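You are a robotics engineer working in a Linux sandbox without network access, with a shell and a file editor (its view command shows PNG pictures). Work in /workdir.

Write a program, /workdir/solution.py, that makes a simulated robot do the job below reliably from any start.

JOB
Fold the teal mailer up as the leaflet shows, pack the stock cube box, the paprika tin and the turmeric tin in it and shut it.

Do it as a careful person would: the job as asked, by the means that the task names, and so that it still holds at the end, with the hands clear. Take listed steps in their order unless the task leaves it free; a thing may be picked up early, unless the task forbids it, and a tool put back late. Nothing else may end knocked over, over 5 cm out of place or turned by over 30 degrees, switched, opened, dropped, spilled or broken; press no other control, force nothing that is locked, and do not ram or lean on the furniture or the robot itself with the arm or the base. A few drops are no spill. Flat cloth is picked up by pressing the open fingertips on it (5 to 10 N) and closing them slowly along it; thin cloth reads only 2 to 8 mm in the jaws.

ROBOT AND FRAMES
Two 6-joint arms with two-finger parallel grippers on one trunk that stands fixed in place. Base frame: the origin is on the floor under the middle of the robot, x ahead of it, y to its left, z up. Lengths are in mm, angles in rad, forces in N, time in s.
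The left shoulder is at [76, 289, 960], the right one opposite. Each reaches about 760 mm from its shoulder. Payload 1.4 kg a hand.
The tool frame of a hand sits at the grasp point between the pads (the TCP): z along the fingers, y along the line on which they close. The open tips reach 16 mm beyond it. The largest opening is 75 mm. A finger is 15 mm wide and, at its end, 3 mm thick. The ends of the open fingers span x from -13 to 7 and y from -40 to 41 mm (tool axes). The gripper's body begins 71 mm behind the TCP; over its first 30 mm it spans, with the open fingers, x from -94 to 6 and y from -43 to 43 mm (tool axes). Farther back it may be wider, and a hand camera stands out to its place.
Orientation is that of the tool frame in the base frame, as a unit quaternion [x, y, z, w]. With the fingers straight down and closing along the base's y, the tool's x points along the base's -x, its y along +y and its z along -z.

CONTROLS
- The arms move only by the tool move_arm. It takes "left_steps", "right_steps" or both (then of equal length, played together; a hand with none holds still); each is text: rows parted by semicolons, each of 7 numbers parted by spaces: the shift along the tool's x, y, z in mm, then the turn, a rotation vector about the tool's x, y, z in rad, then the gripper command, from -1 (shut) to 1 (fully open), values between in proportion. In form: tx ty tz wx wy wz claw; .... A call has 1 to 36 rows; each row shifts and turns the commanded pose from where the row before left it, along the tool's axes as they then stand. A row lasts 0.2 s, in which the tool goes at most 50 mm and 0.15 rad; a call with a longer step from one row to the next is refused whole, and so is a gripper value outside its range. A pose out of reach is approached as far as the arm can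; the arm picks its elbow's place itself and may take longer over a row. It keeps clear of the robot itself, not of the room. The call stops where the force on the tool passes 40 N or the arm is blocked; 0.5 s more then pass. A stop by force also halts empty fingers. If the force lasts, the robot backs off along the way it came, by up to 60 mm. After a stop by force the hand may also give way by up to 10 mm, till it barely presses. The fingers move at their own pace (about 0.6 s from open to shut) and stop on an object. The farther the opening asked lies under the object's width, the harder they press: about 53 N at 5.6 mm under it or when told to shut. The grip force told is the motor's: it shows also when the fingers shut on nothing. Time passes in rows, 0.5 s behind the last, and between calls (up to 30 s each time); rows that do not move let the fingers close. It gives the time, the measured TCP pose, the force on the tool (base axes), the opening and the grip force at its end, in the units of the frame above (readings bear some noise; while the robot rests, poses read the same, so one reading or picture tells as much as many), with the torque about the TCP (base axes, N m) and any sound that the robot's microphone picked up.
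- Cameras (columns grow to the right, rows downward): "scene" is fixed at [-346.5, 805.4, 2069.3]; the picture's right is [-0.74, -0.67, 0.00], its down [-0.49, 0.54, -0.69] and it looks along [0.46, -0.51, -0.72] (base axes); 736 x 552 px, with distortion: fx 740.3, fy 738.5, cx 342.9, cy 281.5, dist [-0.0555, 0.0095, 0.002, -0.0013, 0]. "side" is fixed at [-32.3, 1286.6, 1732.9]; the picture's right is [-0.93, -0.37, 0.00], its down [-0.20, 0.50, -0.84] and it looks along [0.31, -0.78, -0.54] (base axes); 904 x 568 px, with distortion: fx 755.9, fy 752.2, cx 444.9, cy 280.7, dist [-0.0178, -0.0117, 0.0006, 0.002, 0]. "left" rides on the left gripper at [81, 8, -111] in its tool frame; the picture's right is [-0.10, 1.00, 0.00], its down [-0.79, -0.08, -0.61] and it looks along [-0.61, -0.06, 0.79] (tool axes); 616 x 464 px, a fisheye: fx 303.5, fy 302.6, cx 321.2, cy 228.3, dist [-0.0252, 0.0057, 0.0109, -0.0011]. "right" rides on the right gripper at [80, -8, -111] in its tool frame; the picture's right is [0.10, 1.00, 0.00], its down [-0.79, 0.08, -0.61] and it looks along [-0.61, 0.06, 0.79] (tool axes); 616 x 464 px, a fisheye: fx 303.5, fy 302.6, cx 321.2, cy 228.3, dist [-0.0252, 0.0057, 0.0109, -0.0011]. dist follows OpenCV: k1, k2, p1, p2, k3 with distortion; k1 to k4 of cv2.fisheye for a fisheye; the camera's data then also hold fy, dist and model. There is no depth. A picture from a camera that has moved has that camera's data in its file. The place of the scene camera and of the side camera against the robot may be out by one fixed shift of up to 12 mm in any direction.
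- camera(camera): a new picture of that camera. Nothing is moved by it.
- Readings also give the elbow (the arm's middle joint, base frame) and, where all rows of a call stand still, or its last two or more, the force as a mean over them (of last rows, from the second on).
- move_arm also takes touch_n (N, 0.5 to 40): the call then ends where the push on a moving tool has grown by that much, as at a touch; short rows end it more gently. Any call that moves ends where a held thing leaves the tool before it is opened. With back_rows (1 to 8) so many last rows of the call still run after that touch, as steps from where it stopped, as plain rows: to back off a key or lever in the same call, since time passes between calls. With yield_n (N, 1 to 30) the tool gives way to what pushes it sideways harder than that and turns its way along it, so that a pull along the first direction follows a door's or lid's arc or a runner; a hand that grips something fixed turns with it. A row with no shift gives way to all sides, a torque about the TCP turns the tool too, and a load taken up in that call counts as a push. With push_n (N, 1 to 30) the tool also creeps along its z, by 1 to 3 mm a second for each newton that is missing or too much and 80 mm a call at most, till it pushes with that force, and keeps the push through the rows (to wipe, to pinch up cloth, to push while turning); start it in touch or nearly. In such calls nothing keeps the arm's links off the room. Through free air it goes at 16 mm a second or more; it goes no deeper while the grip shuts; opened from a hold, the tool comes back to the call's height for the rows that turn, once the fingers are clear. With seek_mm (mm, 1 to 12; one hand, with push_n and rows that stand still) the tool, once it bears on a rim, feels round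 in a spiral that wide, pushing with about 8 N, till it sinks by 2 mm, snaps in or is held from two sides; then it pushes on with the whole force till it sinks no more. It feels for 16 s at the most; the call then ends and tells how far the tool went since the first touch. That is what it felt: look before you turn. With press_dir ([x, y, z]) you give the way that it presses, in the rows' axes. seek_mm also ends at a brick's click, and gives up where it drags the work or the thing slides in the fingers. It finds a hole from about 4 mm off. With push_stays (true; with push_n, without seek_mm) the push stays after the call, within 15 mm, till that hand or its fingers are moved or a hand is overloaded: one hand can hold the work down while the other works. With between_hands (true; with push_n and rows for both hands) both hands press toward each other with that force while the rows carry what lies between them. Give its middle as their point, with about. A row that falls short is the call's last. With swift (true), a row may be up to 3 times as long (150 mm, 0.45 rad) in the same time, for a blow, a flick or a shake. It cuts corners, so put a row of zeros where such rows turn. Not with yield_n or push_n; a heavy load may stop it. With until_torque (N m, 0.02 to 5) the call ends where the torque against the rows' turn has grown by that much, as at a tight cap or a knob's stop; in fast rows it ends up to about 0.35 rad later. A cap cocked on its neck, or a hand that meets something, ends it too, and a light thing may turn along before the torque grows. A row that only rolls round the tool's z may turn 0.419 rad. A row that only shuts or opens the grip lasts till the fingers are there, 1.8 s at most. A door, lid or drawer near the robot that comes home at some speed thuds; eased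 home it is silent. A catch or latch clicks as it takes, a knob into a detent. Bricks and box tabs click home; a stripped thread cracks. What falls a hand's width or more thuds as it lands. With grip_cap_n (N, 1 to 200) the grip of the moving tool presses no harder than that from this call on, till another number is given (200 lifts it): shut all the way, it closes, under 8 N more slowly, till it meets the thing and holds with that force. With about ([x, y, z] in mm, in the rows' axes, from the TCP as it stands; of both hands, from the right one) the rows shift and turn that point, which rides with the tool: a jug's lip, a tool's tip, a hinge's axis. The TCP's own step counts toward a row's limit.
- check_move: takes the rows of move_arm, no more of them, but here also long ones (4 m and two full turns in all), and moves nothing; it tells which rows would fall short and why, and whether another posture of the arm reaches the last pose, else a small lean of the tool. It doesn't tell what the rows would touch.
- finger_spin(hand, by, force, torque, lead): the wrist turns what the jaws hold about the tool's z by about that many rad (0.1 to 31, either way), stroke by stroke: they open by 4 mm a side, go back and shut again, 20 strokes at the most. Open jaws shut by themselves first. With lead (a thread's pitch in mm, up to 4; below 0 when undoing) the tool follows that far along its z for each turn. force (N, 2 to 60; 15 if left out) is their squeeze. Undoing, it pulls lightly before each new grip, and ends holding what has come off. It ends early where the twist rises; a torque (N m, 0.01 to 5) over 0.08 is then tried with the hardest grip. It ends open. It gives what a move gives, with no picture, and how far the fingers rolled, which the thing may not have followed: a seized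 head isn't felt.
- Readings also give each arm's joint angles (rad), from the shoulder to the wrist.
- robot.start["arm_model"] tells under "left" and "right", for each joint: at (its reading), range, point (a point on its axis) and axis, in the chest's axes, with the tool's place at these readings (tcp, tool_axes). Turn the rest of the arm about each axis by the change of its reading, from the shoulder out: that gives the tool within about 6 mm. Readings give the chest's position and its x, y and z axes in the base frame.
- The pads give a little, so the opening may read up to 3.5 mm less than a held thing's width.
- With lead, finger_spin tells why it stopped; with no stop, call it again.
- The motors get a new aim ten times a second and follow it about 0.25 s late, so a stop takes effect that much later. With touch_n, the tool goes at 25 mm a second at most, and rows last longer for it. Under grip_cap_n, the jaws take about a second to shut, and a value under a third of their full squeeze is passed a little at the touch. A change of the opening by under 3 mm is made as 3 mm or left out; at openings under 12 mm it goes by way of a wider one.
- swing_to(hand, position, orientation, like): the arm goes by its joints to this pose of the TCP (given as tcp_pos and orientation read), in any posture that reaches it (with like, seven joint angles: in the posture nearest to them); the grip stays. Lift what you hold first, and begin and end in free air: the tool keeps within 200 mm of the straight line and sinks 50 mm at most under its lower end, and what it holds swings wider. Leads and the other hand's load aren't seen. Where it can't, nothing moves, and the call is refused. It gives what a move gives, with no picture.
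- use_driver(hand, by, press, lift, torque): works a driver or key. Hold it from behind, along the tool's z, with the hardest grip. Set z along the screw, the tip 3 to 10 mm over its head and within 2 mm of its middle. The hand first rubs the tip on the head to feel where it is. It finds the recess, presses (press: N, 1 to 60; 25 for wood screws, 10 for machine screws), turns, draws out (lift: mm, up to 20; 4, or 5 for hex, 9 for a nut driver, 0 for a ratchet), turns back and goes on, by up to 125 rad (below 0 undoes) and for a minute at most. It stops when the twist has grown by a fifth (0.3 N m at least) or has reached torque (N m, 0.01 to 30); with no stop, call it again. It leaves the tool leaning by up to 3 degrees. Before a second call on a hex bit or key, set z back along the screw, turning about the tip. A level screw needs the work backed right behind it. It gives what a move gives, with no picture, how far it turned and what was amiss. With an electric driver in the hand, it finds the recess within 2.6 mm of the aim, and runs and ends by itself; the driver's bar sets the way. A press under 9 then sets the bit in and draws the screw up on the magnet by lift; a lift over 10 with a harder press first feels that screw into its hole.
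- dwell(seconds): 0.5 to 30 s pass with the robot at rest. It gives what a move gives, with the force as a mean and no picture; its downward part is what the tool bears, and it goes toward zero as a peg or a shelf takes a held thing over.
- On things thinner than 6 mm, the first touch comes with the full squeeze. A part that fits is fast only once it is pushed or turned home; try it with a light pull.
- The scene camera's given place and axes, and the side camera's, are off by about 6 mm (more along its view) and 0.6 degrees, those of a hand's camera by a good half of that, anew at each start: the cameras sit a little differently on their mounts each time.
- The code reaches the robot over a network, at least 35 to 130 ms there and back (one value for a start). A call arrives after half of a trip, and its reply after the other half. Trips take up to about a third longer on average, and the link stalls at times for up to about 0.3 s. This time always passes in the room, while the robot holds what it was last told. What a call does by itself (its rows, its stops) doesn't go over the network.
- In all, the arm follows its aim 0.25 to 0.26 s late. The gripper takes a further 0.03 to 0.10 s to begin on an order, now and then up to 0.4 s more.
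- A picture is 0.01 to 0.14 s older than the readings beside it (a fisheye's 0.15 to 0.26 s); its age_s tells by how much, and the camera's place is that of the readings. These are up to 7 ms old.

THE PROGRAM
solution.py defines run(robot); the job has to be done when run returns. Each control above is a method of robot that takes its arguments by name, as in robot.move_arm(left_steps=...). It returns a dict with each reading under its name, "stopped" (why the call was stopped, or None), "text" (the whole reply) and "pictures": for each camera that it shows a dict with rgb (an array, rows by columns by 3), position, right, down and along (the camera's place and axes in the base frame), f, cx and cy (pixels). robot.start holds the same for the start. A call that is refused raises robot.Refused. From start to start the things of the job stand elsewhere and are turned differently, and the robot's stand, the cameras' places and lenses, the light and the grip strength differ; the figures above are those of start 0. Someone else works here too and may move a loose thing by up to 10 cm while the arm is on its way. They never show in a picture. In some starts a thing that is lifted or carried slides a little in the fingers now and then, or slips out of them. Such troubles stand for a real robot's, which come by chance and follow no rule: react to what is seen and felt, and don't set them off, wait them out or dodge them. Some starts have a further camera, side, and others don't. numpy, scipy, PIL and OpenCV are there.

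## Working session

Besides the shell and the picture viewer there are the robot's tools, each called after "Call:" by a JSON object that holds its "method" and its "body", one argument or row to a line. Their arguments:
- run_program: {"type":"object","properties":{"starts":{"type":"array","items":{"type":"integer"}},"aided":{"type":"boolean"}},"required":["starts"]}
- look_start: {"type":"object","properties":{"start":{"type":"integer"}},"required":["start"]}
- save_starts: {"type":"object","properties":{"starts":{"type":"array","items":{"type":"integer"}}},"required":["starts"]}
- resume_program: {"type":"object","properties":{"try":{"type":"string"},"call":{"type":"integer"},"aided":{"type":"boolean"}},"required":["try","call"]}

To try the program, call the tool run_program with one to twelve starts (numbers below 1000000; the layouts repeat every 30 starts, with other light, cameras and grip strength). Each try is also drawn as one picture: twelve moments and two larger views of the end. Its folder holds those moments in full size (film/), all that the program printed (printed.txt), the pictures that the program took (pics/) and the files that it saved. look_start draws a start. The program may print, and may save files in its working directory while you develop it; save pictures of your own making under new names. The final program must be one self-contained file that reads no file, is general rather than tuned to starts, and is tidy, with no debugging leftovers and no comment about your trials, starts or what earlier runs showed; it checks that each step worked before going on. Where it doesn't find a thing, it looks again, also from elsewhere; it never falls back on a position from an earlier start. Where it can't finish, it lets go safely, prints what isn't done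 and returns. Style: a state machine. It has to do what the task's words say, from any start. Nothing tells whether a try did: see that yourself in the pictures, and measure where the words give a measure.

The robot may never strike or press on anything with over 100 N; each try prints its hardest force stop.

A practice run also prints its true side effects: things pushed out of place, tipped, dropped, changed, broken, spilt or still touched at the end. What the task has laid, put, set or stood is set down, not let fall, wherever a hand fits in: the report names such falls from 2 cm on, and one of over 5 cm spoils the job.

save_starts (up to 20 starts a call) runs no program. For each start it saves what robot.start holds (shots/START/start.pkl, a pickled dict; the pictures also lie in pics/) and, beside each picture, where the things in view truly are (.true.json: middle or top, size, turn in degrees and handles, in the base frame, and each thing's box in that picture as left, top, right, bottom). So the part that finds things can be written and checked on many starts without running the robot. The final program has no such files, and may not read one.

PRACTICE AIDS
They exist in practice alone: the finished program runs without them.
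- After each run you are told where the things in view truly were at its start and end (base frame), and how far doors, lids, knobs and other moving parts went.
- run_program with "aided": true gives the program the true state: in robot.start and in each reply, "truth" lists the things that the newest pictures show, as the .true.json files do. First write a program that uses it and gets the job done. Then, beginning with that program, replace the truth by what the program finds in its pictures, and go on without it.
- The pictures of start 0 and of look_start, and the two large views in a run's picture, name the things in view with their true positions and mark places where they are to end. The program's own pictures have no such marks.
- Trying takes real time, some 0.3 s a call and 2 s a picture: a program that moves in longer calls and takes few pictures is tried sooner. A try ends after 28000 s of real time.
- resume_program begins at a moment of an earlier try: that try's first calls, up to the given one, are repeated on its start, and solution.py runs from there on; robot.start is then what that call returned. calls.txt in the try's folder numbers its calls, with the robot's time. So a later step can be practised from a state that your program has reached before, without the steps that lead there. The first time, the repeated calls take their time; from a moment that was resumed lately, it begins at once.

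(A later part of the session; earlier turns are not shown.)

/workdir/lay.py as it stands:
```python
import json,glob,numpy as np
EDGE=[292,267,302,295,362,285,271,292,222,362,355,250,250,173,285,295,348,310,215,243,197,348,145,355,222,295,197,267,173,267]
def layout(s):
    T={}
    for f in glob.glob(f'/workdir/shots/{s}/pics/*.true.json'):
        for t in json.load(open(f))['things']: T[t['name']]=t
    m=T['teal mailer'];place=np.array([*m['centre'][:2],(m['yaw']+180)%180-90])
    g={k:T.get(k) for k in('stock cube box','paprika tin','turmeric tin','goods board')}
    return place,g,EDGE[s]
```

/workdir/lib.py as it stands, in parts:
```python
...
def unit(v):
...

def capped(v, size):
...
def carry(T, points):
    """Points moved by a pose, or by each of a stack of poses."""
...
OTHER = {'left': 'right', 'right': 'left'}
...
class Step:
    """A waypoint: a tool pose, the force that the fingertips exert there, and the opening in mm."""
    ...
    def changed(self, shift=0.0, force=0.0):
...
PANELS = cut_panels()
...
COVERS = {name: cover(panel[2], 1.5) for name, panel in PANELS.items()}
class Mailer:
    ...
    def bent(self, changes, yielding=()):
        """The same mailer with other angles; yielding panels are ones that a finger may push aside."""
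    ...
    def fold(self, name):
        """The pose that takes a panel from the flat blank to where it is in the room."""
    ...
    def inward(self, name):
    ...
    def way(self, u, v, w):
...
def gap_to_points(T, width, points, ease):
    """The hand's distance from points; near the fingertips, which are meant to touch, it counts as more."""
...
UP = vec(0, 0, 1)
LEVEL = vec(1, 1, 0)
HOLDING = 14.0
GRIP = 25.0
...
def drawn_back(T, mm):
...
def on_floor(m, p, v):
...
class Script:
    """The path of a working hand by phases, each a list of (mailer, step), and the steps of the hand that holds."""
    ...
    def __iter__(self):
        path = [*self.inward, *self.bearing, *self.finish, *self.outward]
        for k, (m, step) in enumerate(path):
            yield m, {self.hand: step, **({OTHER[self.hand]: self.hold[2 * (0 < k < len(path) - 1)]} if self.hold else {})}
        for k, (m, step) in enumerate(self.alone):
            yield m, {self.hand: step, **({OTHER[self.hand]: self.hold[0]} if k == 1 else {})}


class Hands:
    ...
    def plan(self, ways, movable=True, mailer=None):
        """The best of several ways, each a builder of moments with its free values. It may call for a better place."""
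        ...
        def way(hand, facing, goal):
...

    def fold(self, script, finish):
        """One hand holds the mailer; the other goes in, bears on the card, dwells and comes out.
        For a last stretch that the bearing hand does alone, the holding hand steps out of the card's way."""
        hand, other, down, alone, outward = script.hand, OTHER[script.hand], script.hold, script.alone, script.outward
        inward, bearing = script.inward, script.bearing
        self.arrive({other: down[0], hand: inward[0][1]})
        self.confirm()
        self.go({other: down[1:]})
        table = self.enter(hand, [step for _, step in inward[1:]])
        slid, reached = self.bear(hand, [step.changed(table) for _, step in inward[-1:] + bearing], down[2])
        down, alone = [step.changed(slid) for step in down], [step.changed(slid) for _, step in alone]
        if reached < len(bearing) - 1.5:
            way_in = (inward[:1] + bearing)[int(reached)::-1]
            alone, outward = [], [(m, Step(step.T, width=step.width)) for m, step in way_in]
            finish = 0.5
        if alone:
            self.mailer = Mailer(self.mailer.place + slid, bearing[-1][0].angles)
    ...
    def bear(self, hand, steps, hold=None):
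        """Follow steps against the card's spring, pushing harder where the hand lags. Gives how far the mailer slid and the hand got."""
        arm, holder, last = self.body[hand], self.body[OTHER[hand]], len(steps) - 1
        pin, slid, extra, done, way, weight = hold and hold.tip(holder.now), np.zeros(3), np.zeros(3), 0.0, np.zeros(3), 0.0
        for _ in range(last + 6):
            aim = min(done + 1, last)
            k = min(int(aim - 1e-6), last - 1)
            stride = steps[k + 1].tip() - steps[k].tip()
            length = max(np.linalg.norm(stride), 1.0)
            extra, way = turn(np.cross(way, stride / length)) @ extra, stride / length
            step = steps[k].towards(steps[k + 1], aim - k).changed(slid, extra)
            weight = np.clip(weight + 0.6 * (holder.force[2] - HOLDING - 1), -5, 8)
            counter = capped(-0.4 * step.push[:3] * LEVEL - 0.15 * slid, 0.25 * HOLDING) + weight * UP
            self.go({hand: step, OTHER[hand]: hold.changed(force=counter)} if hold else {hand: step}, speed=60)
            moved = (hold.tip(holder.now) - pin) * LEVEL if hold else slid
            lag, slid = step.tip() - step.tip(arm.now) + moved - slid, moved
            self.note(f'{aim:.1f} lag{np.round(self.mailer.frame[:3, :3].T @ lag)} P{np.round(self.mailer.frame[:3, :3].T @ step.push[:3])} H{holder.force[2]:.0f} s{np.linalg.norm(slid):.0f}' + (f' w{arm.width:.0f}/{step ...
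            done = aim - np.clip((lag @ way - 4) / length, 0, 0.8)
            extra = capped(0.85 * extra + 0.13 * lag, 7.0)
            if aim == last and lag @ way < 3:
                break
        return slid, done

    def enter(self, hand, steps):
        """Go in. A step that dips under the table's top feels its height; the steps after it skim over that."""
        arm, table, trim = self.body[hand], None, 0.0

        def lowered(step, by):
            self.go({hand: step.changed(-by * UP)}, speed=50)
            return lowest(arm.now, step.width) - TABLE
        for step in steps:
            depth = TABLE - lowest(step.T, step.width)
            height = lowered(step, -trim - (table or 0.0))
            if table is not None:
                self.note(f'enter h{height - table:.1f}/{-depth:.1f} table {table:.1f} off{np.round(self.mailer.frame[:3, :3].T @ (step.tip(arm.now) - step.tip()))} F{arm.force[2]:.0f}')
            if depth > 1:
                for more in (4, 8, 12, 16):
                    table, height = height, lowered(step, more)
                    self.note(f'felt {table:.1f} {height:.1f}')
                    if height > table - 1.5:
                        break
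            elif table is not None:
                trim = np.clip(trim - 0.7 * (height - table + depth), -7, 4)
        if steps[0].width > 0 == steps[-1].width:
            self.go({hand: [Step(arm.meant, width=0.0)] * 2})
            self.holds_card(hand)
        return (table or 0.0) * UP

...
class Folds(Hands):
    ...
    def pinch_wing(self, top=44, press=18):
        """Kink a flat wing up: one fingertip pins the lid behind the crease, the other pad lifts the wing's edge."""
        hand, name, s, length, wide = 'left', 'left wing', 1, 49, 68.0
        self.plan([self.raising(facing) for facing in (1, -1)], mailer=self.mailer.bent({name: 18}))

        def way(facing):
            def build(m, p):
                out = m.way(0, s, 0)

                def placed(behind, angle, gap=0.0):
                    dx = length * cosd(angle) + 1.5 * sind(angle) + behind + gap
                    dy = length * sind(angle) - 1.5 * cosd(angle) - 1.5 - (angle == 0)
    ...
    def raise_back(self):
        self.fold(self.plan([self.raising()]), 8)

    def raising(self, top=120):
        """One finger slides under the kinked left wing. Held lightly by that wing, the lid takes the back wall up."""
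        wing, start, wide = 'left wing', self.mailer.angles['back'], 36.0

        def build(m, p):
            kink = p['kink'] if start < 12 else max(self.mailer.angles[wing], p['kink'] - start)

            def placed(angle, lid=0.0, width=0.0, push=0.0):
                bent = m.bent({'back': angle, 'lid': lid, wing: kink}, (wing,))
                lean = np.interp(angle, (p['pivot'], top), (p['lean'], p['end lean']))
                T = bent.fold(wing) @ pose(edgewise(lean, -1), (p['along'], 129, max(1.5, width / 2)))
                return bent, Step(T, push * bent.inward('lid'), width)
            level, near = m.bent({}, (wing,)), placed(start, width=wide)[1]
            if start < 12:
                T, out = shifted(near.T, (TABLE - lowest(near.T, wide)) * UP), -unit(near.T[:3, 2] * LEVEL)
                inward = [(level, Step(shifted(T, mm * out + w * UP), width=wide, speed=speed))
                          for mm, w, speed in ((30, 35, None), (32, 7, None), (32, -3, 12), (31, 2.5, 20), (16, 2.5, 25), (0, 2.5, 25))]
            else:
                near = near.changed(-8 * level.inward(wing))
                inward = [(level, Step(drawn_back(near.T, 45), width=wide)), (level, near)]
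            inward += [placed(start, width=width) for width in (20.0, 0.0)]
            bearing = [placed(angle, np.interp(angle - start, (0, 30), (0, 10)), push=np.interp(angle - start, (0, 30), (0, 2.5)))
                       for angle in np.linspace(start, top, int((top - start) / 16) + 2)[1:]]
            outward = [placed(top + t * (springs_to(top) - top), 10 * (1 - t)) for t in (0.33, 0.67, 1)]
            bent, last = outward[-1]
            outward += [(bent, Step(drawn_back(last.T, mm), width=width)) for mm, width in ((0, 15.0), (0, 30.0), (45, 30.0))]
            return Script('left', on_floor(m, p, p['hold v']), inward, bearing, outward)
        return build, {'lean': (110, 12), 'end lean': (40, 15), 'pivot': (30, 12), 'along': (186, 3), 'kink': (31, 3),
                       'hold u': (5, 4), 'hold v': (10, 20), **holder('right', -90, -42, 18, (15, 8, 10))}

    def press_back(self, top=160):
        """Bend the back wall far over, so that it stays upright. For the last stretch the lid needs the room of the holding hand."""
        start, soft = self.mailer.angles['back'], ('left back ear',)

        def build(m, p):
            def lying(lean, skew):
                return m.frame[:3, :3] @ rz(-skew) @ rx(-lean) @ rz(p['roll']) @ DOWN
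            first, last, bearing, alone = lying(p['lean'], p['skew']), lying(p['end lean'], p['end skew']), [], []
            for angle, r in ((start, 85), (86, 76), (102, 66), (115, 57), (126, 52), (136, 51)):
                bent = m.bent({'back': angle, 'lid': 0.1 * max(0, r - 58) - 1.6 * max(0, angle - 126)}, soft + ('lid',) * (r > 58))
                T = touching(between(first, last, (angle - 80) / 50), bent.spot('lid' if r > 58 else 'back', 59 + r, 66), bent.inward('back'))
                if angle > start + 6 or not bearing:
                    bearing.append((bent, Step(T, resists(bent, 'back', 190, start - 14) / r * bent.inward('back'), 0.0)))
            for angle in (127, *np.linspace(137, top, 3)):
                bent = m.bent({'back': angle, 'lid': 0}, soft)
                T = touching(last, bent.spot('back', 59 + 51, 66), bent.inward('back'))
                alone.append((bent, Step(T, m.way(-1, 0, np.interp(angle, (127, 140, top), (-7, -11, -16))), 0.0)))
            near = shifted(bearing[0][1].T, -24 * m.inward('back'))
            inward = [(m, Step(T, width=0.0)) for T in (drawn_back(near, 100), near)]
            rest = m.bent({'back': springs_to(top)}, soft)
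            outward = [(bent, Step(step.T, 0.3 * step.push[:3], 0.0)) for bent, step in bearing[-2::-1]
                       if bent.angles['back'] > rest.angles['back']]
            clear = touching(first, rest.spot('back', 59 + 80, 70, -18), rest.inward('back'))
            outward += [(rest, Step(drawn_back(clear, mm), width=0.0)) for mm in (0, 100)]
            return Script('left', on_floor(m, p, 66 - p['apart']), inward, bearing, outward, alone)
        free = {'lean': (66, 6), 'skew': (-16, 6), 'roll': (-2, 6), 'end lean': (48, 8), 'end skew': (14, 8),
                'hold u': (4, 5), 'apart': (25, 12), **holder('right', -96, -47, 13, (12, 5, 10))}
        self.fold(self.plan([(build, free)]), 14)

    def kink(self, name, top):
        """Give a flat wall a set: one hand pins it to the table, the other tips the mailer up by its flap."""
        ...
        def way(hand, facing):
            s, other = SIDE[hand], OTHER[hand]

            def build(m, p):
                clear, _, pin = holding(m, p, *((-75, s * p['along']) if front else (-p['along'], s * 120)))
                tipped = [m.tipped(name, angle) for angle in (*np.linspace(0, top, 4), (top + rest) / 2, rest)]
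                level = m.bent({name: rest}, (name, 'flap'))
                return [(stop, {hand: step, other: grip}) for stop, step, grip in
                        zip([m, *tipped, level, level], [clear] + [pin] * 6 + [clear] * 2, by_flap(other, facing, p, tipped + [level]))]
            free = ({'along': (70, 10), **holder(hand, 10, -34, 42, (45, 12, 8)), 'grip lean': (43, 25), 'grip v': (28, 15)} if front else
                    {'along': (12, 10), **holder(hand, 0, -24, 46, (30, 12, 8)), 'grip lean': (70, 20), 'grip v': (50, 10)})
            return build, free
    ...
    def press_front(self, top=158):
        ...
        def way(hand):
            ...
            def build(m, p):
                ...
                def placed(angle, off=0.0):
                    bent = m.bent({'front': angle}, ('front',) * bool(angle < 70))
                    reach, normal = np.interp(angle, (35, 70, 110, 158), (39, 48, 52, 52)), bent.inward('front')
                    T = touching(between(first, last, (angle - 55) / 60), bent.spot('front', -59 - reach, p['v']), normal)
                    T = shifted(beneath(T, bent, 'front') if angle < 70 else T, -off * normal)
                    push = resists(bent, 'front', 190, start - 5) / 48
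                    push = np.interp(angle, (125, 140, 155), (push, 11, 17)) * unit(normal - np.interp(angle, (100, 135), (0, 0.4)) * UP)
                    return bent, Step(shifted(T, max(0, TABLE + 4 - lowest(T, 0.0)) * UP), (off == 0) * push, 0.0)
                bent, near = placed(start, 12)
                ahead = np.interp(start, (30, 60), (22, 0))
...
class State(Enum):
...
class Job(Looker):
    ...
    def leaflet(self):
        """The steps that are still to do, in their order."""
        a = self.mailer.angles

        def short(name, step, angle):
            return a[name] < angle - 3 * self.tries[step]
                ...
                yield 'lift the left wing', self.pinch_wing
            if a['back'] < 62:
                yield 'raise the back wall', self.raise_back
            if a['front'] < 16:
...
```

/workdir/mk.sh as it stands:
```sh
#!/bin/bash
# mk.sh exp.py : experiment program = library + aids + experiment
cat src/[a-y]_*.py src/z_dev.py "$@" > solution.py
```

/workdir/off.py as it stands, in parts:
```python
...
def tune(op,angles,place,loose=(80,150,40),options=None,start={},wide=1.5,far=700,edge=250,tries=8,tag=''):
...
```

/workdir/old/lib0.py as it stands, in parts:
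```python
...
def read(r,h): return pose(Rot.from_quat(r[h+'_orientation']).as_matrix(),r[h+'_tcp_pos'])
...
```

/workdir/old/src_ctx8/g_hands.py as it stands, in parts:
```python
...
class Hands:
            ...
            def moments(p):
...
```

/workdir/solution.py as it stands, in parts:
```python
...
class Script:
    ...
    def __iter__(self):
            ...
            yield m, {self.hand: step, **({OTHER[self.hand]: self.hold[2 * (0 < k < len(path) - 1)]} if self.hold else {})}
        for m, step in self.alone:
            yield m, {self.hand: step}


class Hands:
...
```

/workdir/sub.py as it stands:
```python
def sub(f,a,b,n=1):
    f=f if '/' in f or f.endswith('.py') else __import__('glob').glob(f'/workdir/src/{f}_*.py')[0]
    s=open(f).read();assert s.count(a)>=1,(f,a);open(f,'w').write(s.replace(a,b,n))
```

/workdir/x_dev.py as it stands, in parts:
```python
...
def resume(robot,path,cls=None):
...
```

```bash
cd /workdir && python - <<'E'
exec(open('sub.py').read())
sub('h',"def raising(self, top=120):","def raising(self, top=112):")
sub('h',"""            return Script('left', on_floor(m, p, p['hold v']), inward, bearing, outward)""","""            return Script('left', on_floor(m, p, p['hold v']), inward, bearing, outward)""")
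sub('h',"""        self.fold(self.plan([self.raising()]), 8)""","""        self.fold(self.plan([self.raising()]), 8, 12)""")
sub('h',"self.plan([self.raising(facing) for facing in (1, -1)], mailer","self.plan([self.raising()], mailer")
sub('h',"""start, soft = self.mailer.angles['back'], ('left back ear',)""","""start, soft = self.mailer.angles['back'], ('left back ear', 'left wing')""")
sub('h',"for angle, r in ((start, 85), (86, 76),","for angle, r in ((start, 85), (72, 83), (86, 76),")
sub('g',"""        for k, (m, step) in enumerate(self.alone):
            yield m, {self.hand: step, **({OTHER[self.hand]: self.hold[0]} if k == 1 else {})}""",
"""        for m, step in self.alone:
            yield m, {self.hand: step}
        if self.alone:
            yield self.bearing[-1][0], {self.hand: self.alone[1][1], OTHER[self.hand]: self.hold[0]}""")
sub('g',"def fold(self, script, finish):","def fold(self, script, finish, grip=GRIP):")
sub('g',"table = self.enter(hand, [step for _, step in inward[1:]])","table = self.enter(hand, [step for _, step in inward[1:]], grip)")
sub('g',"def enter(self, hand, steps):","def enter(self, hand, steps, grip):")
sub('g',"self.go({hand: step.changed(-by * UP)}, speed=50)","self.go({hand: step.changed(-by * UP)}, speed=50, grip_cap_n=grip)")
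sub('m',"if a['back'] < 62:","if a['back'] < 48:")
E
cat src/[a-y]_*.py > lib.py
cat > /tmp/t1.py <<'E'
exec(open('/workdir/off.py').read())
import sys
for B in map(int,sys.argv[1:]):
  for pl in ((420,60,0),(420,210,0)):
    j=tune(lambda j:j.kink('front',60),{'back':B,'left wing':16},pl,loose=(0,0,0),wide=1,tries=2,tag=f'kinkF B{B} {pl}',options=[0,1])
    j=tune(lambda j:j.press_back(),{'back':B,'left wing':16,'front':30},pl,loose=(0,0,0),wide=1,tries=2,tag=f'setB B{B} {pl}')
E
(python /tmp/t1.py 50 > /tmp/o1.txt &  python /tmp/t1.py 63 > /tmp/o2.txt; wait); cat /tmp/o1.txt /tmp/o2.txt
```

```text
kinkF B50 (420, 60, 0) way0 cost 7.1 m5.9 1s along=77 hold heading=49 hold back=-33 hold left=34 grip lean=87 grip v=49 x=420 y=60 yaw=-0 | l:card=6@4 r:joint=6@1
kinkF B50 (420, 60, 0) way1 cost 32643972.4 m-727.3 1s along=75 hold heading=22 hold back=-29 hold left=-45 grip lean=69 grip v=91 x=420 y=60 yaw=-0 | l:joint=-727@0 l:trunk=-77@0 r:trunk=3@1 r:table=-4@1 r:card=4@4
setB B50 (420, 60, 0) way0 cost 10.3 m-9.5 1s lean=74 skew=-20 roll=-2 end lean=47 end skew=15 hold u=5 apart=24 hold heading=95 hold back=-46 hold left=-11 x=420 y=60 yaw=-0 | l:card=-9@1 r:card=6@8 arms=9@12
kinkF B50 (420, 210, 0) way0 cost 262.6 m-3.1 1s along=63 hold heading=-20 hold back=-22 hold left=43 grip lean=104 grip v=111 x=420 y=210 yaw=-0 | l:card=-3@4 r:joint=-1@1
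kinkF B50 (420, 210, 0) way1 cost 10041.5 m-22.2 2s along=79 hold heading=-62 hold back=-32 hold left=-30 grip lean=87 grip v=-182 x=420 y=210 yaw=0 | l:joint=4@0 l:card=-22@0 r:joint=7@0 r:table=9@1 r:card=7@1
setB B50 (420, 210, 0) way0 cost 12.0 m-9.4 2s lean=73 skew=-23 roll=1 end lean=44 end skew=16 hold u=5 apart=32 hold heading=101 hold back=-45 hold left=-22 x=420 y=210 yaw=0 | l:card=-9@1 r:card=5@7
kinkF B63 (420, 60, 0) way0 cost 376.6 m-18.7 1s along=69 hold heading=48 hold back=-33 hold left=36 grip lean=99 grip v=-8 x=420 y=60 yaw=-0 | l:card=5@4 r:card=-19@1
kinkF B63 (420, 60, 0) way1 cost 614.7 m-19.9 1s along=77 hold heading=-53 hold back=-34 hold left=-36 grip lean=86 grip v=-48 x=420 y=60 yaw=0 | l:card=-20@6 r:table=6@1 r:card=6@4
setB B63 (420, 60, 0) way0 cost 4.1 m-1.8 1s lean=72 skew=-10 roll=2 end lean=44 end skew=14 hold u=5 apart=25 hold heading=95 hold back=-45 hold left=-10 x=420 y=60 yaw=-0 | l:card=-2@1 r:card=6@8
kinkF B63 (420, 210, 0) way0 cost 9.8 m3.8 1s along=74 hold heading=-20 hold back=-27 hold left=38 grip lean=91 grip v=54 x=420 y=210 yaw=-0 | l:card=6@4 r:joint=4@1
kinkF B63 (420, 210, 0) way1 cost 4863.9 m-21.7 1s along=76 hold heading=17 hold back=-22 hold left=-45 grip lean=88 grip v=-144 x=420 y=210 yaw=0 | l:joint=0@0 l:card=-22@0 r:card=-5@4
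setB B63 (420, 210, 0) way0 cost 14.1 m-10.2 2s lean=69 skew=-20 roll=7 end lean=44 end skew=15 hold u=4 apart=38 hold heading=97 hold back=-46 hold left=-20 x=420 y=210 yaw=0 | l:joint=3@0 l:card=-10@1 r:card=6@8
```

```bash
cd /workdir && cat > /tmp/t1.py <<'E'
exec(open('/workdir/off.py').read())
for B in (55,63,72):
    j=tune(lambda j:j.press_back(),{'back':B,'left wing':16,'front':30},(420,60,0),loose=(0,0,0),wide=1,tries=2,tag=f'setB B{B}')
    for k in range(5):
        m,st=j.moments[k];print(k,m.angles['back'],{n:round(g) for n in PANELS for g in [gap_to_points(st['left'].T,0.0,carry(m.fold(n),COVERS[n]),20.0)] if g<12})
E
python /tmp/t1.py; grep -h "set the back" -A22 runs/088_start37/log.txt | head -60
```

```text
setB B55 way0 cost 6.4 m-4.2 1s lean=70 skew=-8 roll=4 end lean=46 end skew=17 hold u=5 apart=23 hold heading=93 hold back=-45 hold left=-11 x=420 y=60 yaw=-0 | l:card=-4@1 r:card=5@8
0 55 {}
1 55 {'lid': 9, 'left wing': -3}
2 55 {'lid': 0, 'left back ear': 12, 'left wing': -11}
3 72 {'lid': 0, 'left wing': -7}
4 86 {'lid': 0, 'left wing': 1}
setB B63 way0 cost 4.1 m-1.8 1s lean=72 skew=-10 roll=2 end lean=44 end skew=14 hold u=5 apart=25 hold heading=95 hold back=-45 hold left=-10 x=420 y=60 yaw=-0 | l:card=-2@1 r:card=6@8
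0 63 {}
1 63 {'lid': 10, 'left wing': 0}
2 63 {'lid': 1, 'left back ear': 12, 'left wing': -10}
3 72 {'lid': 1, 'left wing': -9}
4 86 {'lid': 0, 'left wing': 0}
setB B72 way0 cost 2.2 m2.1 1s lean=66 skew=-10 roll=2 end lean=46 end skew=17 hold u=5 apart=25 hold heading=94 hold back=-45 hold left=-10 x=420 y=60 yaw=-0 | l:card=2@1 r:card=6@7
0 72 {}
1 72 {'lid': 10, 'left wing': 4}
2 72 {'lid': -1, 'left wing': -12}
3 86 {'lid': -2, 'left wing': -1}
4 102 {'lid': 7, 'left wing': 6}
== set the back wall [160] t302 real470
  plan 1.3 m7.6 54 70 -15 -2 46 16 4 25 94 -46 -8
  confirmed 0.71 [-0.7 0.3 0 ]
  1.0 lag[11 9 -0] P[-3 -2 1] H14 s1 M(453,39,11) B=85
  2.0 lag[5 1 -2] P[-3 1 1] H15 s1 B=94
  3.0 lag[3 2 -2] P[-3 1 -0] H15 s0 B=105
  4.0 lag[4 1 1] P[-3 1 -1] H16 s0 B=120
  5.0 lag[4 1 -1] P[-3 1 -2] H14 s1 M(454,39,11) B=130 wL=29
  6.0 lag[1 2 -4] P[-2 1 -4] H14 s1 B=134 lid=-5 wL=26
  let go B=138 eLB=-5 lid=-6 wL=28
  1.0 lag[1 3 -7] P[-1 0 -13] H1 s0 B=144 eLB=-16 wL=29
  2.0 lag[-2 4 -12] P[-1 0 -17] H2 s0 B=147 eLB=-22
  2.0 lag[-2 4 -12] P[-1 1 -18] H0 s0 B=148 eLB=-27
  2.0 lag[-1 4 -11] P[-1 1 -19] H1 s0 B=150 eLB=-30
  2.0 lag[0 3 -10] P[-1 1 -20] H1 s0 B=151 eLB=-35 eRB=-35
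  2.0 lag[0 3 -9] P[-1 2 -21] H0 s0 M(453,39,11) B=152 eLB=-40 eRB=-40
  2.0 lag[2 3 -7] P[-1 2 -21] H0 s0 B=154 eLB=-48 eRB=-48
  2.0 lag[2 3 -7] P[-1 2 -22] H1 s0 B=155 eLB=-51 eRB=-53
  held eLB=-52 eRB=-55
  1.0 lag[0 -5 4] P[0 0 -4] H0 s0 M(424,31,18) B=109 eLB=-28 eRB=-30
  2.0 lag[2 -4 8] P[0 -1 -3] H0 s0 M(421,30,20) B=94
  2.7 lag[0 -1 4] P[0 -1 -1] H1 s0
  3.0 lag[0 -1 2] P[0 -1 -0] H0 s0
```

```bash
cd /workdir && for s in $(ls -d runs/088_start*); do echo $s; grep -h "set the front" -A14 $s/log.txt | cut -c1-150 | head -12; done
```

```text
runs/088_start32
== set the front wall [266] t532 real842
  plan 856.8 m-47.7 -87 -27 26 -43 46 -30 15 42 94 -5 -41
  plan there 6.4 m0.6 -77 -45 18 -34 41 -29 15 48 97 -8 -42 456 175 11
  plan 117.3 m-23.4 25 15
  plan 222.6 m-21.6 25 15
  plan 334.0 m-22.2 25 15
  TROUBLE the mailer cannot be moved
  judged 0.79 after 1
  SEEN (345.7,126.5,-2.8) F=24 B=93 eLF=2 eLB=-29 eRB=-30 oR=-1 tL=2 tR=-2 iL=-1 iR=3 wL=29 wR=1 ERR(2,0,-0) 
== set the front wall [272] t560 real896
  plan 813.2 m-45.7 -86 -26 25 -39 41 -25 15 43 83 -12 -42
  plan there 6.4 m0.9 -79 -46 20 -32 42 -24 14 54 101 -7 -41 460 170 15
runs/088_start34
runs/088_start37
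== set the front wall [200] t393 real602
  plan 15.0 m-0.6 -96 -41 5 -38 43 -33 12 46 94 -5 -45
  plan there 6.9 m0.1 -78 -46 18 -36 42 -24 12 53 94 -6 -44 459 53 12
  plan 0.4 m10.2 42 31
  confirmed 0.72 [-0.3 -0.9 0 ]
  took w2.3 M(419,30,743,20,t1) B=93
  carried M(458,50,746,12,t4) B=88
  judged 0.77 after 1 M(454,49,12) B=91
  SEEN (451.0,49.6,11.8) F=26 B=92 flap=2 eLB=-27 eRB=-30 oL=-1 oR=-1 tL=1 tR=1 iL=1 iR=1 wL=29 ERR(1,-1,0) 
== set the front wall [215] t450 real695
  plan 5.1 m2.5 -81 -44 17 -29 45 -20 15 56 101 -5 -44
  confirmed 0.76 [0 2.1 0 ]
runs/088_start39
runs/088_start43
== set the front wall [305] t816 real1463
  plan 290.2 m-31.5 -69 -31 34 -36 39 60 14 45 107 -9 -38
  plan there 10.4 m0.3 -64 -44 22 -33 40 -23 14 54 104 -6 -43 445 214 -28
  plan 13.1 m-4.2 8 12
  plan 35.5 m-7.0 19 14
  plan 24.9 m-3.5 25 15
  confirmed 0.72 [-0.5 -0.1 0 ]
  took w2.5 M(352,180,-14)
  carried M(376,189,746,-18,t4) B=90
  judged 0.75 after 1 M(376,190,-18) B=92
  SEEN (380.2,193.8,-17.8) F=29 B=92 flap=2 eLF=-1 eLB=-30 eRB=-31 oL=-1 tL=3 tR=-4 iL=-3 iR=5 wL=25 ERR(0,-1,-1) iR:5/-0
== set the front wall [320] t877 real1596
runs/088_start44
runs/088_start46
runs/088_start50
runs/088_start52
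== set the front wall [296] t594 real993
  plan 38.5 m-11.6 -91 -37 10 -43 42 -18 21 57 85 -17 -38
  plan there 6.3 m1.0 -80 -45 22 -37 40 -21 15 55 100 -6 -44 462 76 -9
  plan 0.4 m9.0 40 6
  confirmed 0.76 [-0.1 1.2 0.1]
  took w2.4
  carried M(456,81,747,-9,t5) B=88
  judged 0.75 after 1 M(456,81,-9) B=91
  SEEN (460.1,76.3,-9.3) F=29 B=90 lid=1 flap=2 eLF=1 eRF=1 eLB=-29 eRB=-31 oR=1 tL=-1 tR=-2 iR=2 wL=21 ERR(1,-2,0) 
== set the front wall [312] t649 real1090
  plan 4.5 m1.5 -80 -46 23 -34 43 -18 16 52 96 -7 -42
  confirmed 0.78 [-1.1 2.2 0.3]
runs/088_start56
== set the front wall [236] t480 real741
  plan 46.5 m-11.9 81 -37 -8 -34 -44 32 13 49 -109 -10 46
  plan there 6.0 m0.9 -68 -45 20 -33 41 -25 13 51 102 -5 -44 457 40 -2
  plan 0.0 m19.8 25 15
  confirmed 0.79 [0.2 -0.7 -0.2]
  took w2.3
  carried M(449,34,747,-3,t4) B=89
  judged 0.81 after 1 M(450,34,-3)
  SEEN (452.8,40.9,-1.9) F=30 B=91 flap=2 eLB=-29 eRB=-31 oL=-2 oR=-2 tL=1 tR=2 iL=3 iR=1 wL=19 ERR(-0,-2,-0) 
== set the front wall [250] t540 real853
  plan 4.6 m1.3 -68 -45 20 -32 41 -23 15 52 100 -6 -42
  confirmed 0.79 [-0.1 1.7 0.1] B=91
```

```bash
cd /workdir && for s in 37 52 56 43; do echo $s; awk '/^== /{p=($0~/set the front/)} p' runs/088_start$s/log.txt | grep -v "plan\|judged\|took\|carried" | cut -c1-130 | head -42; done
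```

```text
37
== set the front wall [200] t393 real602
  confirmed 0.72 [-0.3 -0.9 0 ]
  SEEN (451.0,49.6,11.8) F=26 B=92 flap=2 eLB=-27 eRB=-30 oL=-1 oR=-1 tL=1 tR=1 iL=1 iR=1 wL=29 ERR(1,-1,0) 
== set the front wall [215] t450 real695
  confirmed 0.76 [0 2.1 0 ]
  1.0 lag[0 1 -3] P[1 0 1] H15 s1
  2.0 lag[-5 1 -6] P[3 0 3] H16 s0 M(455,50,12) F=45
  3.0 lag[-7 -5 0] P[5 0 3] H12 s7 M(462,56,743,7,t1) F=53
  4.0 lag[-1 -12 7] P[5 0 2] H16 s8 M(468,59,742,4) F=56
  5.0 lag[1 -13 9] P[5 -2 2] H16 s10 M(472,62,742,1) F=64
  5.9 lag[0 -9 7] P[6 -3 1] H15 s13 M(476,62,0) F=75
  6.9 lag[4 -7 6] P[6 -4 -1] H13 s13 M(478,63,-1) F=86
  7.9 lag[2 1 3] P[7 -4 -3] H14 s15 F=104
  8.9 lag[0 2 5] P[8 -3 -9] H15 s14 F=128
  9.9 lag[1 4 -2] P[7 -3 -14] H14 s13 F=140 eLF=-10 eRF=-10
  10.0 lag[1 4 -1] P[7 -2 -15] H16 s13 F=144 eLF=-19 eRF=-19
  held M(479,63,-1) F=146 eLF=-28 eRF=-28
  SEEN (475.8,62.1,-1.4) F=86 B=90 flap=2 eLF=-12 eRF=-13 eLB=-28 eRB=-30 oL=-1 oR=-1 tR=1 iL=1 iR=2 wL=29 wR=1 ERR(1,-1,0) 
== set the front wall [244] t520 real805
  confirmed 0.78 [-1.5 1.7 -0.1]
  1.0 lag[-5 -1 -1] P[1 0 0] H17 s1 F=90
  2.0 lag[-5 -6 -1] P[4 0 -1] H16 s1 F=105
  3.0 lag[-2 -5 4] P[4 -1 -3] H15 s1 F=118
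  4.0 lag[-1 -5 7] P[4 -1 -5] H15 s1 F=135
  5.0 lag[3 -3 4] P[5 -2 -9] H16 s1 F=146 eLF=-24 eRF=-24
  6.0 lag[-1 -5 -3] P[5 -2 -14] H14 s4 M(489,62,-3) F=152 B=88 eLF=-44 eRF=-44
  held F=155 eLF=-56 eRF=-60
  SEEN (486.2,61.3,-3.1) F=92 B=88 flap=3 eLF=-30 eRF=-33 eLB=-27 eRB=-29 oL=-1 oR=-1 tL=1 tR=1 iL=2 iR=2 wL=30 ERR(-1,-2,-0) 
52
== set the front wall [296] t594 real993
  confirmed 0.76 [-0.1 1.2 0.1]
  SEEN (460.1,76.3,-9.3) F=29 B=90 lid=1 flap=2 eLF=1 eRF=1 eLB=-29 eRB=-31 oR=1 tL=-1 tR=-2 iR=2 wL=21 ERR(1,-2,0) 
== set the front wall [312] t649 real1090
  confirmed 0.78 [-1.1 2.2 0.3]
  1.0 lag[2 1 1] P[1 0 1] H14 s1
  2.0 lag[-4 -5 -4] P[3 0 4] H14 s3 M(461,83,-11) F=48
  3.0 lag[0 -7 -0] P[5 -1 3] H12 s6 M(468,85,-15) F=55
  4.0 lag[3 -2 2] P[6 -1 2] H15 s10 M(477,86,-19) F=60 B=90
  5.0 lag[-20 3 -23] P[6 -1 1] H15 s11 M(481,86,-21) F=31
  6.0 lag[2 -6 4] P[3 -1 -3] H14 s9
  7.0 lag[3 -2 7] P[3 -1 -4] H14 s10
  8.0 lag[8 -6 10] P[3 -2 -5] H15 s10
  9.0 lag[6 -9 18] P[6 -2 -9] H16 s10
  10.0 lag[7 -8 19] P[7 -3 -12] H15 s10
  held
  SEEN (485.0,82.7,-21.0) F=31 B=89 lid=1 flap=2 eRF=-1 eLB=-29 eRB=-31 tL=-2 tR=-2 iL=1 iR=3 wL=21 wR=1 ERR(-0,-0,-0) 
== set the front wall [340] t708 real1161
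  confirmed 0.75 [-0.9 0.6 0 ] B=89
  1.0 lag[4 -1 1] P[1 0 1] H14 s1 M(483,86,-21)
  2.0 lag[-3 -1 -5] P[3 0 4] H14 s2 M(485,87,742,-22) F=51
  3.0 lag[-1 -5 -2] P[5 0 3] H13 s6 M(495,88,744,-26,t2) F=56 oR=2
  4.0 lag[-5 0 -9] P[6 -1 1] H15 s8 M(501,88,-29) F=31
  5.0 lag[-14 -2 -12] P[5 -1 -1] H15 s8
  6.0 lag[2 -2 3] P[3 -1 -3] H15 s8
  7.0 lag[4 -2 7] P[2 -1 -4] H15 s8
  8.0 lag[4 0 10] P[3 -1 -5] H14 s9
  9.0 lag[6 -3 20] P[5 -1 -9] H12 s13
  10.0 lag[5 -4 19] P[6 -1 -12] H14 s17
  held
  SEEN (502.3,82.8,-29.7) F=31 B=88 flap=3 eLF=1 eRF=-1 eLB=-23 eRB=-31 oL=-1 tL=-2 tR=-1 iL=2 iR=3 wL=21 wR=1 ERR(-0,0,-0) eLB:-2
== set the front wall [368] t767 real1242
  confirmed 0.68 [0.2 0.7 0.2]
  SEEN (472.1,114.1,0.6) F=30 B=89 lid=1 flap=1 eLF=1 eLB=-23 eRB=-31 oL=1 tL=-3 tR=-3 iL=1 iR=3 wL=21 ERR(-0,1,1) 
== set the front wall [382] t808 real1304
  confirmed 0.76 [0.4 1 0.1] B=90
  1.0 lag[0 -1 2] P[1 0 1] H16 s0 M(470,118,1)
  2.0 lag[-2 -3 -3] P[3 0 3] H14 s1 M(471,118,742,0) F=49
  3.0 lag[-1 -6 1] P[5 -1 3] H16 s5 M(478,122,742,-3) F=57
  4.0 lag[3 -7 5] P[6 -1 2] H12 s9 M(485,125,743,-7,t1) F=60
  4.9 lag[-25 10 -23] P[7 -2 1] H14 s14 M(496,125,-12) F=32 B=89
  5.9 lag[-1 -9 -8] P[3 0 -3] H14 s13
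56
== set the front wall [236] t480 real741
  confirmed 0.79 [0.2 -0.7 -0.2]
  SEEN (452.8,40.9,-1.9) F=30 B=91 flap=2 eLB=-29 eRB=-31 oL=-2 oR=-2 tL=1 tR=2 iL=3 iR=1 wL=19 ERR(-0,-2,-0) 
== set the front wall [250] t540 real853
  confirmed 0.79 [-0.1 1.7 0.1] B=91
  1.0 lag[1 2 0] P[1 0 1] H17 s0 F=33
  2.0 lag[-6 0 -3] P[3 0 3] H13 s1 M(452,35,-4) F=50
  3.0 lag[-4 -7 -0] P[5 0 3] H14 s5 M(462,38,-8) F=56
  4.0 lag[1 -9 6] P[5 -1 2] H14 s7 M(468,40,-11) F=62
  5.0 lag[1 -6 6] P[6 -2 1] H15 s8 M(470,41,-12) F=74
  6.0 lag[1 1 1] P[6 -2 0] H14 s9 M(472,41,-14) F=89
  7.0 lag[-1 1 0] P[6 -2 -2] H15 s9 F=102
  8.0 lag[10 -4 15] P[6 -1 -5] H16 s10 M(473,41,-14) F=108
  9.0 lag[19 -21 32] P[8 -2 -9] H14 s11 M(488,40,-21) F=86 B=89
  10.0 lag[23 -20 25] P[9 -3 -12] H13 s13 M(492,40,-23)
  10.0 lag[22 -21 24] P[9 -3 -12] H14 s12 F=87
  held
  SEEN (498.1,47.4,-22.8) F=55 B=89 flap=2 eRF=-1 eLB=-29 eRB=-32 oL=-2 oR=-3 tL=1 tR=4 iL=3 iR=1 wL=19 wR=-1 ERR(1,-2,-1) 
== set the front wall [277] t598 real942
  confirmed 0.78 [-0.2 1.2 -0.1] B=88
  1.0 lag[-2 2 -3] P[1 0 1] H15 s0 M(497,41,-24) F=59
  2.0 lag[-12 1 -10] P[4 0 1] H15 s2 M(501,42,-26) F=80
  3.0 lag[-4 -1 -2] P[4 0 -0] H16 s3 M(502,42,-26) F=85
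  4.0 lag[3 -1 4] P[4 0 -1] H13 s3 F=91
  5.0 lag[7 0 7] P[4 0 -3] H16 s3 M(504,42,-27) F=102
  5.9 lag[11 0 10] P[5 0 -4] H14 s4 M(506,42,-28) F=111
  6.7 lag[9 1 11] P[7 0 -7] H15 s4 F=134
  7.7 lag[10 -1 3] P[8 0 -13] H15 s6 M(511,41,-29) F=142 eLF=-13 eRF=-13
  8.0 lag[11 -1 3] P[9 0 -14] H15 s6 F=146 eLF=-24 eRF=-24
  8.0 lag[9 -1 3] P[10 0 -14] H15 s6 F=148 eLF=-31 eRF=-31
  held M(512,41,-29) F=158 eLF=-69 eRF=-69
  SEEN (515.0,51.0,-28.4) F=93 B=88 flap=2 eLF=-38 eRF=-38 eLB=-29 eRB=-32 oL=-2 oR=-1 tL=1 tR=2 iL=3 iR=1 wL=20 wR=-2 ERR(-2,1,0)
43
== set the front wall [305] t816 real1463
  confirmed 0.72 [-0.5 -0.1 0 ]
  SEEN (380.2,193.8,-17.8) F=29 B=92 flap=2 eLF=-1 eLB=-30 eRB=-31 oL=-1 tL=3 tR=-4 iL=-3 iR=5 wL=25 ERR(0,-1,-1) iR:5/-0
== set the front wall [320] t877 real1596
  TROUBLE the mailer cannot be moved
  SEEN (379.7,195.0,-17.7) F=29 B=92 flap=3 eRF=1 eLB=-31 eRB=-31 oL=-1 tL=3 tR=-4 iL=-2 iR=5 wL=25 ERR(-0,-0,-0) iR:5/-0
== set the front wall [326] t912 real1673
  TROUBLE there is no room for the hands
  SEEN (380.5,194.8,-17.7) F=29 B=92 flap=3 eLB=-30 eRB=-32 oL=-2 oR=-1 tL=3 tR=-4 iL=-2 iR=5 wL=26 ERR(1,-0,-0) iR:5/-0
== set the front wall [332] t929 real1709
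  TROUBLE the mailer cannot be moved
```

```bash
cd /workdir; cat r1.py g2.py | head -60; ls runs/088_start52/ck_*
```

```text
def run(robot):
    j=resume(robot,'085_start26/ck_0417.pkl');j.aided=True
    try:
        for k in range(2):
            j.on_inspect();j.step='roll';j.may_move=False
            try: j.latch('right')
            except Trouble as t: j.note(f'TROUBLE {t}');j.back_off()
            if j.latched: break
        j.on_inspect()
    except Exception:
        import traceback;print(traceback.format_exc()[-900:])
    j.report()
def run(robot):
    j=resume(robot,'088_start46/ck_0169.pkl');np.set_printoptions(precision=3)
    old=j.body.hear
    def hear(r):
        old(r);a=j.body['right']
        print(j.body.robot.n,r['stopped'],np.round(apart(a.sent,a.read),2).tolist(),'q',a.q,'err',a.chain.solve(a.sent)-a.q,a.force,[l for l in r['text'].split('\n') if 'reach' in l],file=j.log)
    j.body.hear=hear
    j.step,j.action=next(j.leaflet());j.stop_at='.';j.run(State.WORK)
runs/088_start52/ck_0063.pkl
runs/088_start52/ck_0083.pkl
runs/088_start52/ck_0103.pkl
runs/088_start52/ck_0120.pkl
runs/088_start52/ck_0140.pkl
runs/088_start52/ck_0160.pkl
runs/088_start52/ck_0193.pkl
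runs/088_start52/ck_0213.pkl
runs/088_start52/ck_0242.pkl
runs/088_start52/ck_0256.pkl
runs/088_start52/ck_0296.pkl
runs/088_start52/ck_0312.pkl
runs/088_start52/ck_0340.pkl
runs/088_start52/ck_0368.pkl
runs/088_start52/ck_0382.pkl
runs/088_start52/ck_0410.pkl
runs/088_start52/ck_0438.pkl
```

```bash
cd /workdir && python - <<'E'
exec(open('sub.py').read())
sub('h',"""            inward = [(m, Step(T, width=0.0)) for T in (drawn_back(near, 100), near)]""","""            inward = [(m.bent({}, soft), Step(T, width=0.0)) for T in (drawn_back(near, 100), near)]""")
sub('h',"""                    push = np.interp(angle, (125, 140, 155), (push, 11, 17)) * unit(normal - np.interp(angle, (100, 135), (0, 0.4)) * UP)
""","""                    push = np.interp(angle, (125, 140, 155), (push, 11, 17)) * unit(normal - np.interp(angle, (100, 135), (0, 0.4)) * UP)
                    push += m.way(0, -s, 0) * (push @ m.way(1, 0, 0)) * np.interp(angle, (100, 135), (0.5, 0.2))
""")
sub('g',"counter = capped(-0.4 * step.push[:3] * LEVEL - 0.15 * slid, 0.25 * HOLDING)","counter = capped(-0.7 * step.push[:3] * LEVEL - 0.15 * slid, 0.4 * HOLDING)")
sub('h',"""'grip lean': (43, 25), 'grip v': (28, 15)} if front else""","""'grip lean': (80, 20), 'grip v': (48, 10)} if front else""")
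E
cat > r2.py <<'E'
def run(robot):
    j=resume(robot,'088_start52/ck_0312.pkl');j.aided=True
    j.step,j.action=next(j.leaflet());j.stop_at='.';j.shifts[j.step]=9;j.run(State.WORK)
    print(open('log.txt').read()[-2500:])
E
./mk.sh x_dev.py r2.py
```

```text
(no output)
```

Call:
{"method": "resume_program", "body": {
  "try": "088_start52",
  "call": 312,
  "aided": true
}}

```text
start 52: the program ran to its end; ended at 706 s after 29 calls; force stops 0; side effects: none; picture: runs/092_start52/film.png
truly, at the start (base frame, mm): teal mailer middle [338.0, 110.0, 741.0], turned -130.0 degrees; stock cube box middle [368.0, -221.0, 762.0], turned 17.0 degrees; teal mailer inside top [341.0, 107.0, 743.0], turned -130.0 degrees; paprika tin middle [393.0, -303.0, 762.0], turned 17.0 degrees; turmeric tin middle [418.0, -384.0, 762.0], turned 17.0 degrees; goods board middle [393.0, -303.0, 746.0], turned 17.0 degrees; teal mailer right outer wall middle [256.0, 12.0, 741.0], turned to -0.0 degrees (shut 90.0, open 0.0); teal mailer right wall top middle [235.0, -13.0, 741.0], turned to 0.0 degrees (shut 90.0, open 0.0); teal mailer right front ear middle [194.0, 73.0, 741.0], turned to -0.0 degrees (shut 90.0, open 0.0); teal mailer right inner wall middle [215.0, -37.0, 741.0], turned to 0.0 degrees (shut 90.0, open 0.0); teal mailer right back ear middle [327.0, -39.0, 741.0], turned to 0.0 degrees (shut 90.0, open 0.0); teal mailer front wall middle [271.0, 166.0, 741.0], turned to 0.0 degrees (shut 90.0, open 0.0); teal mailer back wall middle [405.0, 53.0, 741.0], turned to -0.0 degrees (shut 90.0, open 0.0); teal mailer right lid wing middle [403.0, -86.0, 741.0], turned to 0.0 degrees (shut 90.0, open 0.0); teal mailer lid middle [472.0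, -2.0, 741.0], turned to -0.0 degrees (shut 90.0, open 0.0); teal mailer left outer wall middle [420.0, 208.0, 741.0], turned to -0.0 degrees (shut 90.0, open 0.0)
truly, at the end (base frame, mm): teal mailer middle [477.0, 87.0, 741.0], turned -109.0 degrees; stock cube box middle [368.0, -221.0, 762.0], turned 17.0 degrees; teal mailer inside top [481.0, 86.0, 743.0], turned -109.0 degrees; paprika tin middle [393.0, -303.0, 762.0], turned 17.0 degrees; turmeric tin middle [418.0, -384.0, 762.0], turned 17.0 degrees; teal mailer tuck flap middle [532.0, 68.0, 940.0], turned to 0.5 degrees (shut 90.0, open 0.0); teal mailer right lid wing middle [496.0, -34.0, 858.0], turned to 0.2 degrees (shut 90.0, open 0.0); teal mailer left lid wing middle [561.0, 171.0, 858.0], turned to 21.0 degrees (shut 90.0, open 0.0); teal mailer lid middle [532.0, 68.0, 857.0], turned to 0.4 degrees (shut 90.0, open 0.0); teal mailer left front ear middle [439.0, 229.0, 756.0], turned to 0.8 degrees (shut 90.0, open 0.0); teal mailer front wall middle [398.0, 115.0, 756.0], turned to 30.5 degrees (shut 90.0, open 0.0); teal mailer right front ear middle [359.0, 1.0, 755.0], turned to -0.3 degrees (shut 90.0, open 0.0); teal mailer right back ear middle [506.0, -47.0, 769.0], turned to -30.7 degrees (shut 90.0, open 0.0); teal mailer right outer wall middle [435.0, -33.0, 742.0], turned to 0.6 degrees (shut 90.0, open 0.0); teal mailer right wall top middle [424.0, -63.0, 742.0], turned to -0.0 degrees (shut 90.0, open 0.0); teal mailer right inner wall middle [413.0, -93.0, 743.0], turned to -0.0 degrees (shut 90.0, open 0.0)
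truly, parts that move: teal mailer right outer wall turns from 90 (shut) to 0 (open) degrees: -0 at the start, -0 to 1.7 on the way, 0.6 at the end; teal mailer right wall top turns from 90 (shut) to 0 (open) degrees: 0 at the start, 0 to 0 on the way, -0 at the end; teal mailer right front ear turns from 90 (shut) to 0 (open) degrees: -0 at the start, -0.3 to -0 on the way, -0.3 at the end; teal mailer right inner wall turns from 90 (shut) to 0 (open) degrees: 0 at the start, 0 to 0 on the way, -0 at the end; teal mailer right back ear turns from 90 (shut) to 0 (open) degrees: 0 at the start, -56.1 to 0 on the way, -30.7 at the end; teal mailer front wall turns from 90 (shut) to 0 (open) degrees: 0 at the start, 0 to 57.9 on the way, 30.5 at the end; teal mailer back wall turns from 90 (shut) to 0 (open) degrees: -0 at the start, -0.1 to 155.3 on the way, 89.9 at the end; teal mailer right lid wing turns from 90 (shut) to 0 (open) degrees: 0 at the start, 0 to 0.2 on the way, 0.2 at the end
  plan 4.7 m0.7 -75 -46 21 -34 41 -22 15 52 89 -8 -42 M(456,81,-9) F=30 B=91 eLB=-29 eRB=-31 wL=21
  confirmed 0.78 [-0.8 1.9 0.3]
  1.0 lag[4 -1 3] P[1 0 1] H15 s1
  2.0 lag[-2 1 -3] P[3 -2 4] H15 s1 M(457,81,742,-9) F=49
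  3.0 lag[-1 3 -1] P[5 -3 4] H13 s6 M(464,84,743,-13,t1) F=58 oR=2
  4.0 lag[-19 17 -25] P[6 -3 2] H11 s11 M(477,87,-19) F=30 B=90
  5.0 lag[-6 -1 -10] P[3 -1 -1] H12 s10
  6.0 lag[3 -3 7] P[2 -1 -3] H13 s10
  7.0 lag[4 -5 7] P[2 -1 -3] H13 s9
  8.0 lag[2 -8 9] P[3 -1 -4] H12 s10
  9.0 lag[7 -8 17] P[5 -2 -8] H13 s11
  10.0 lag[8 -10 19] P[6 -3 -12] H13 s10
  10.0 lag[8 -8 20] P[7 -3 -10] H13 s11
  held
  judged 0.75 after 1
  SEEN (480.5,84.0,-19.8) F=30 B=89 lid=1 flap=2 eLF=2 eRF=-1 eLB=-29 eRB=-31 oR=1 tL=-2 tR=-2 iL=2 iR=2 wL=21 ERR(1,-1,-1) 
== set the front wall [341] t706 real99
```

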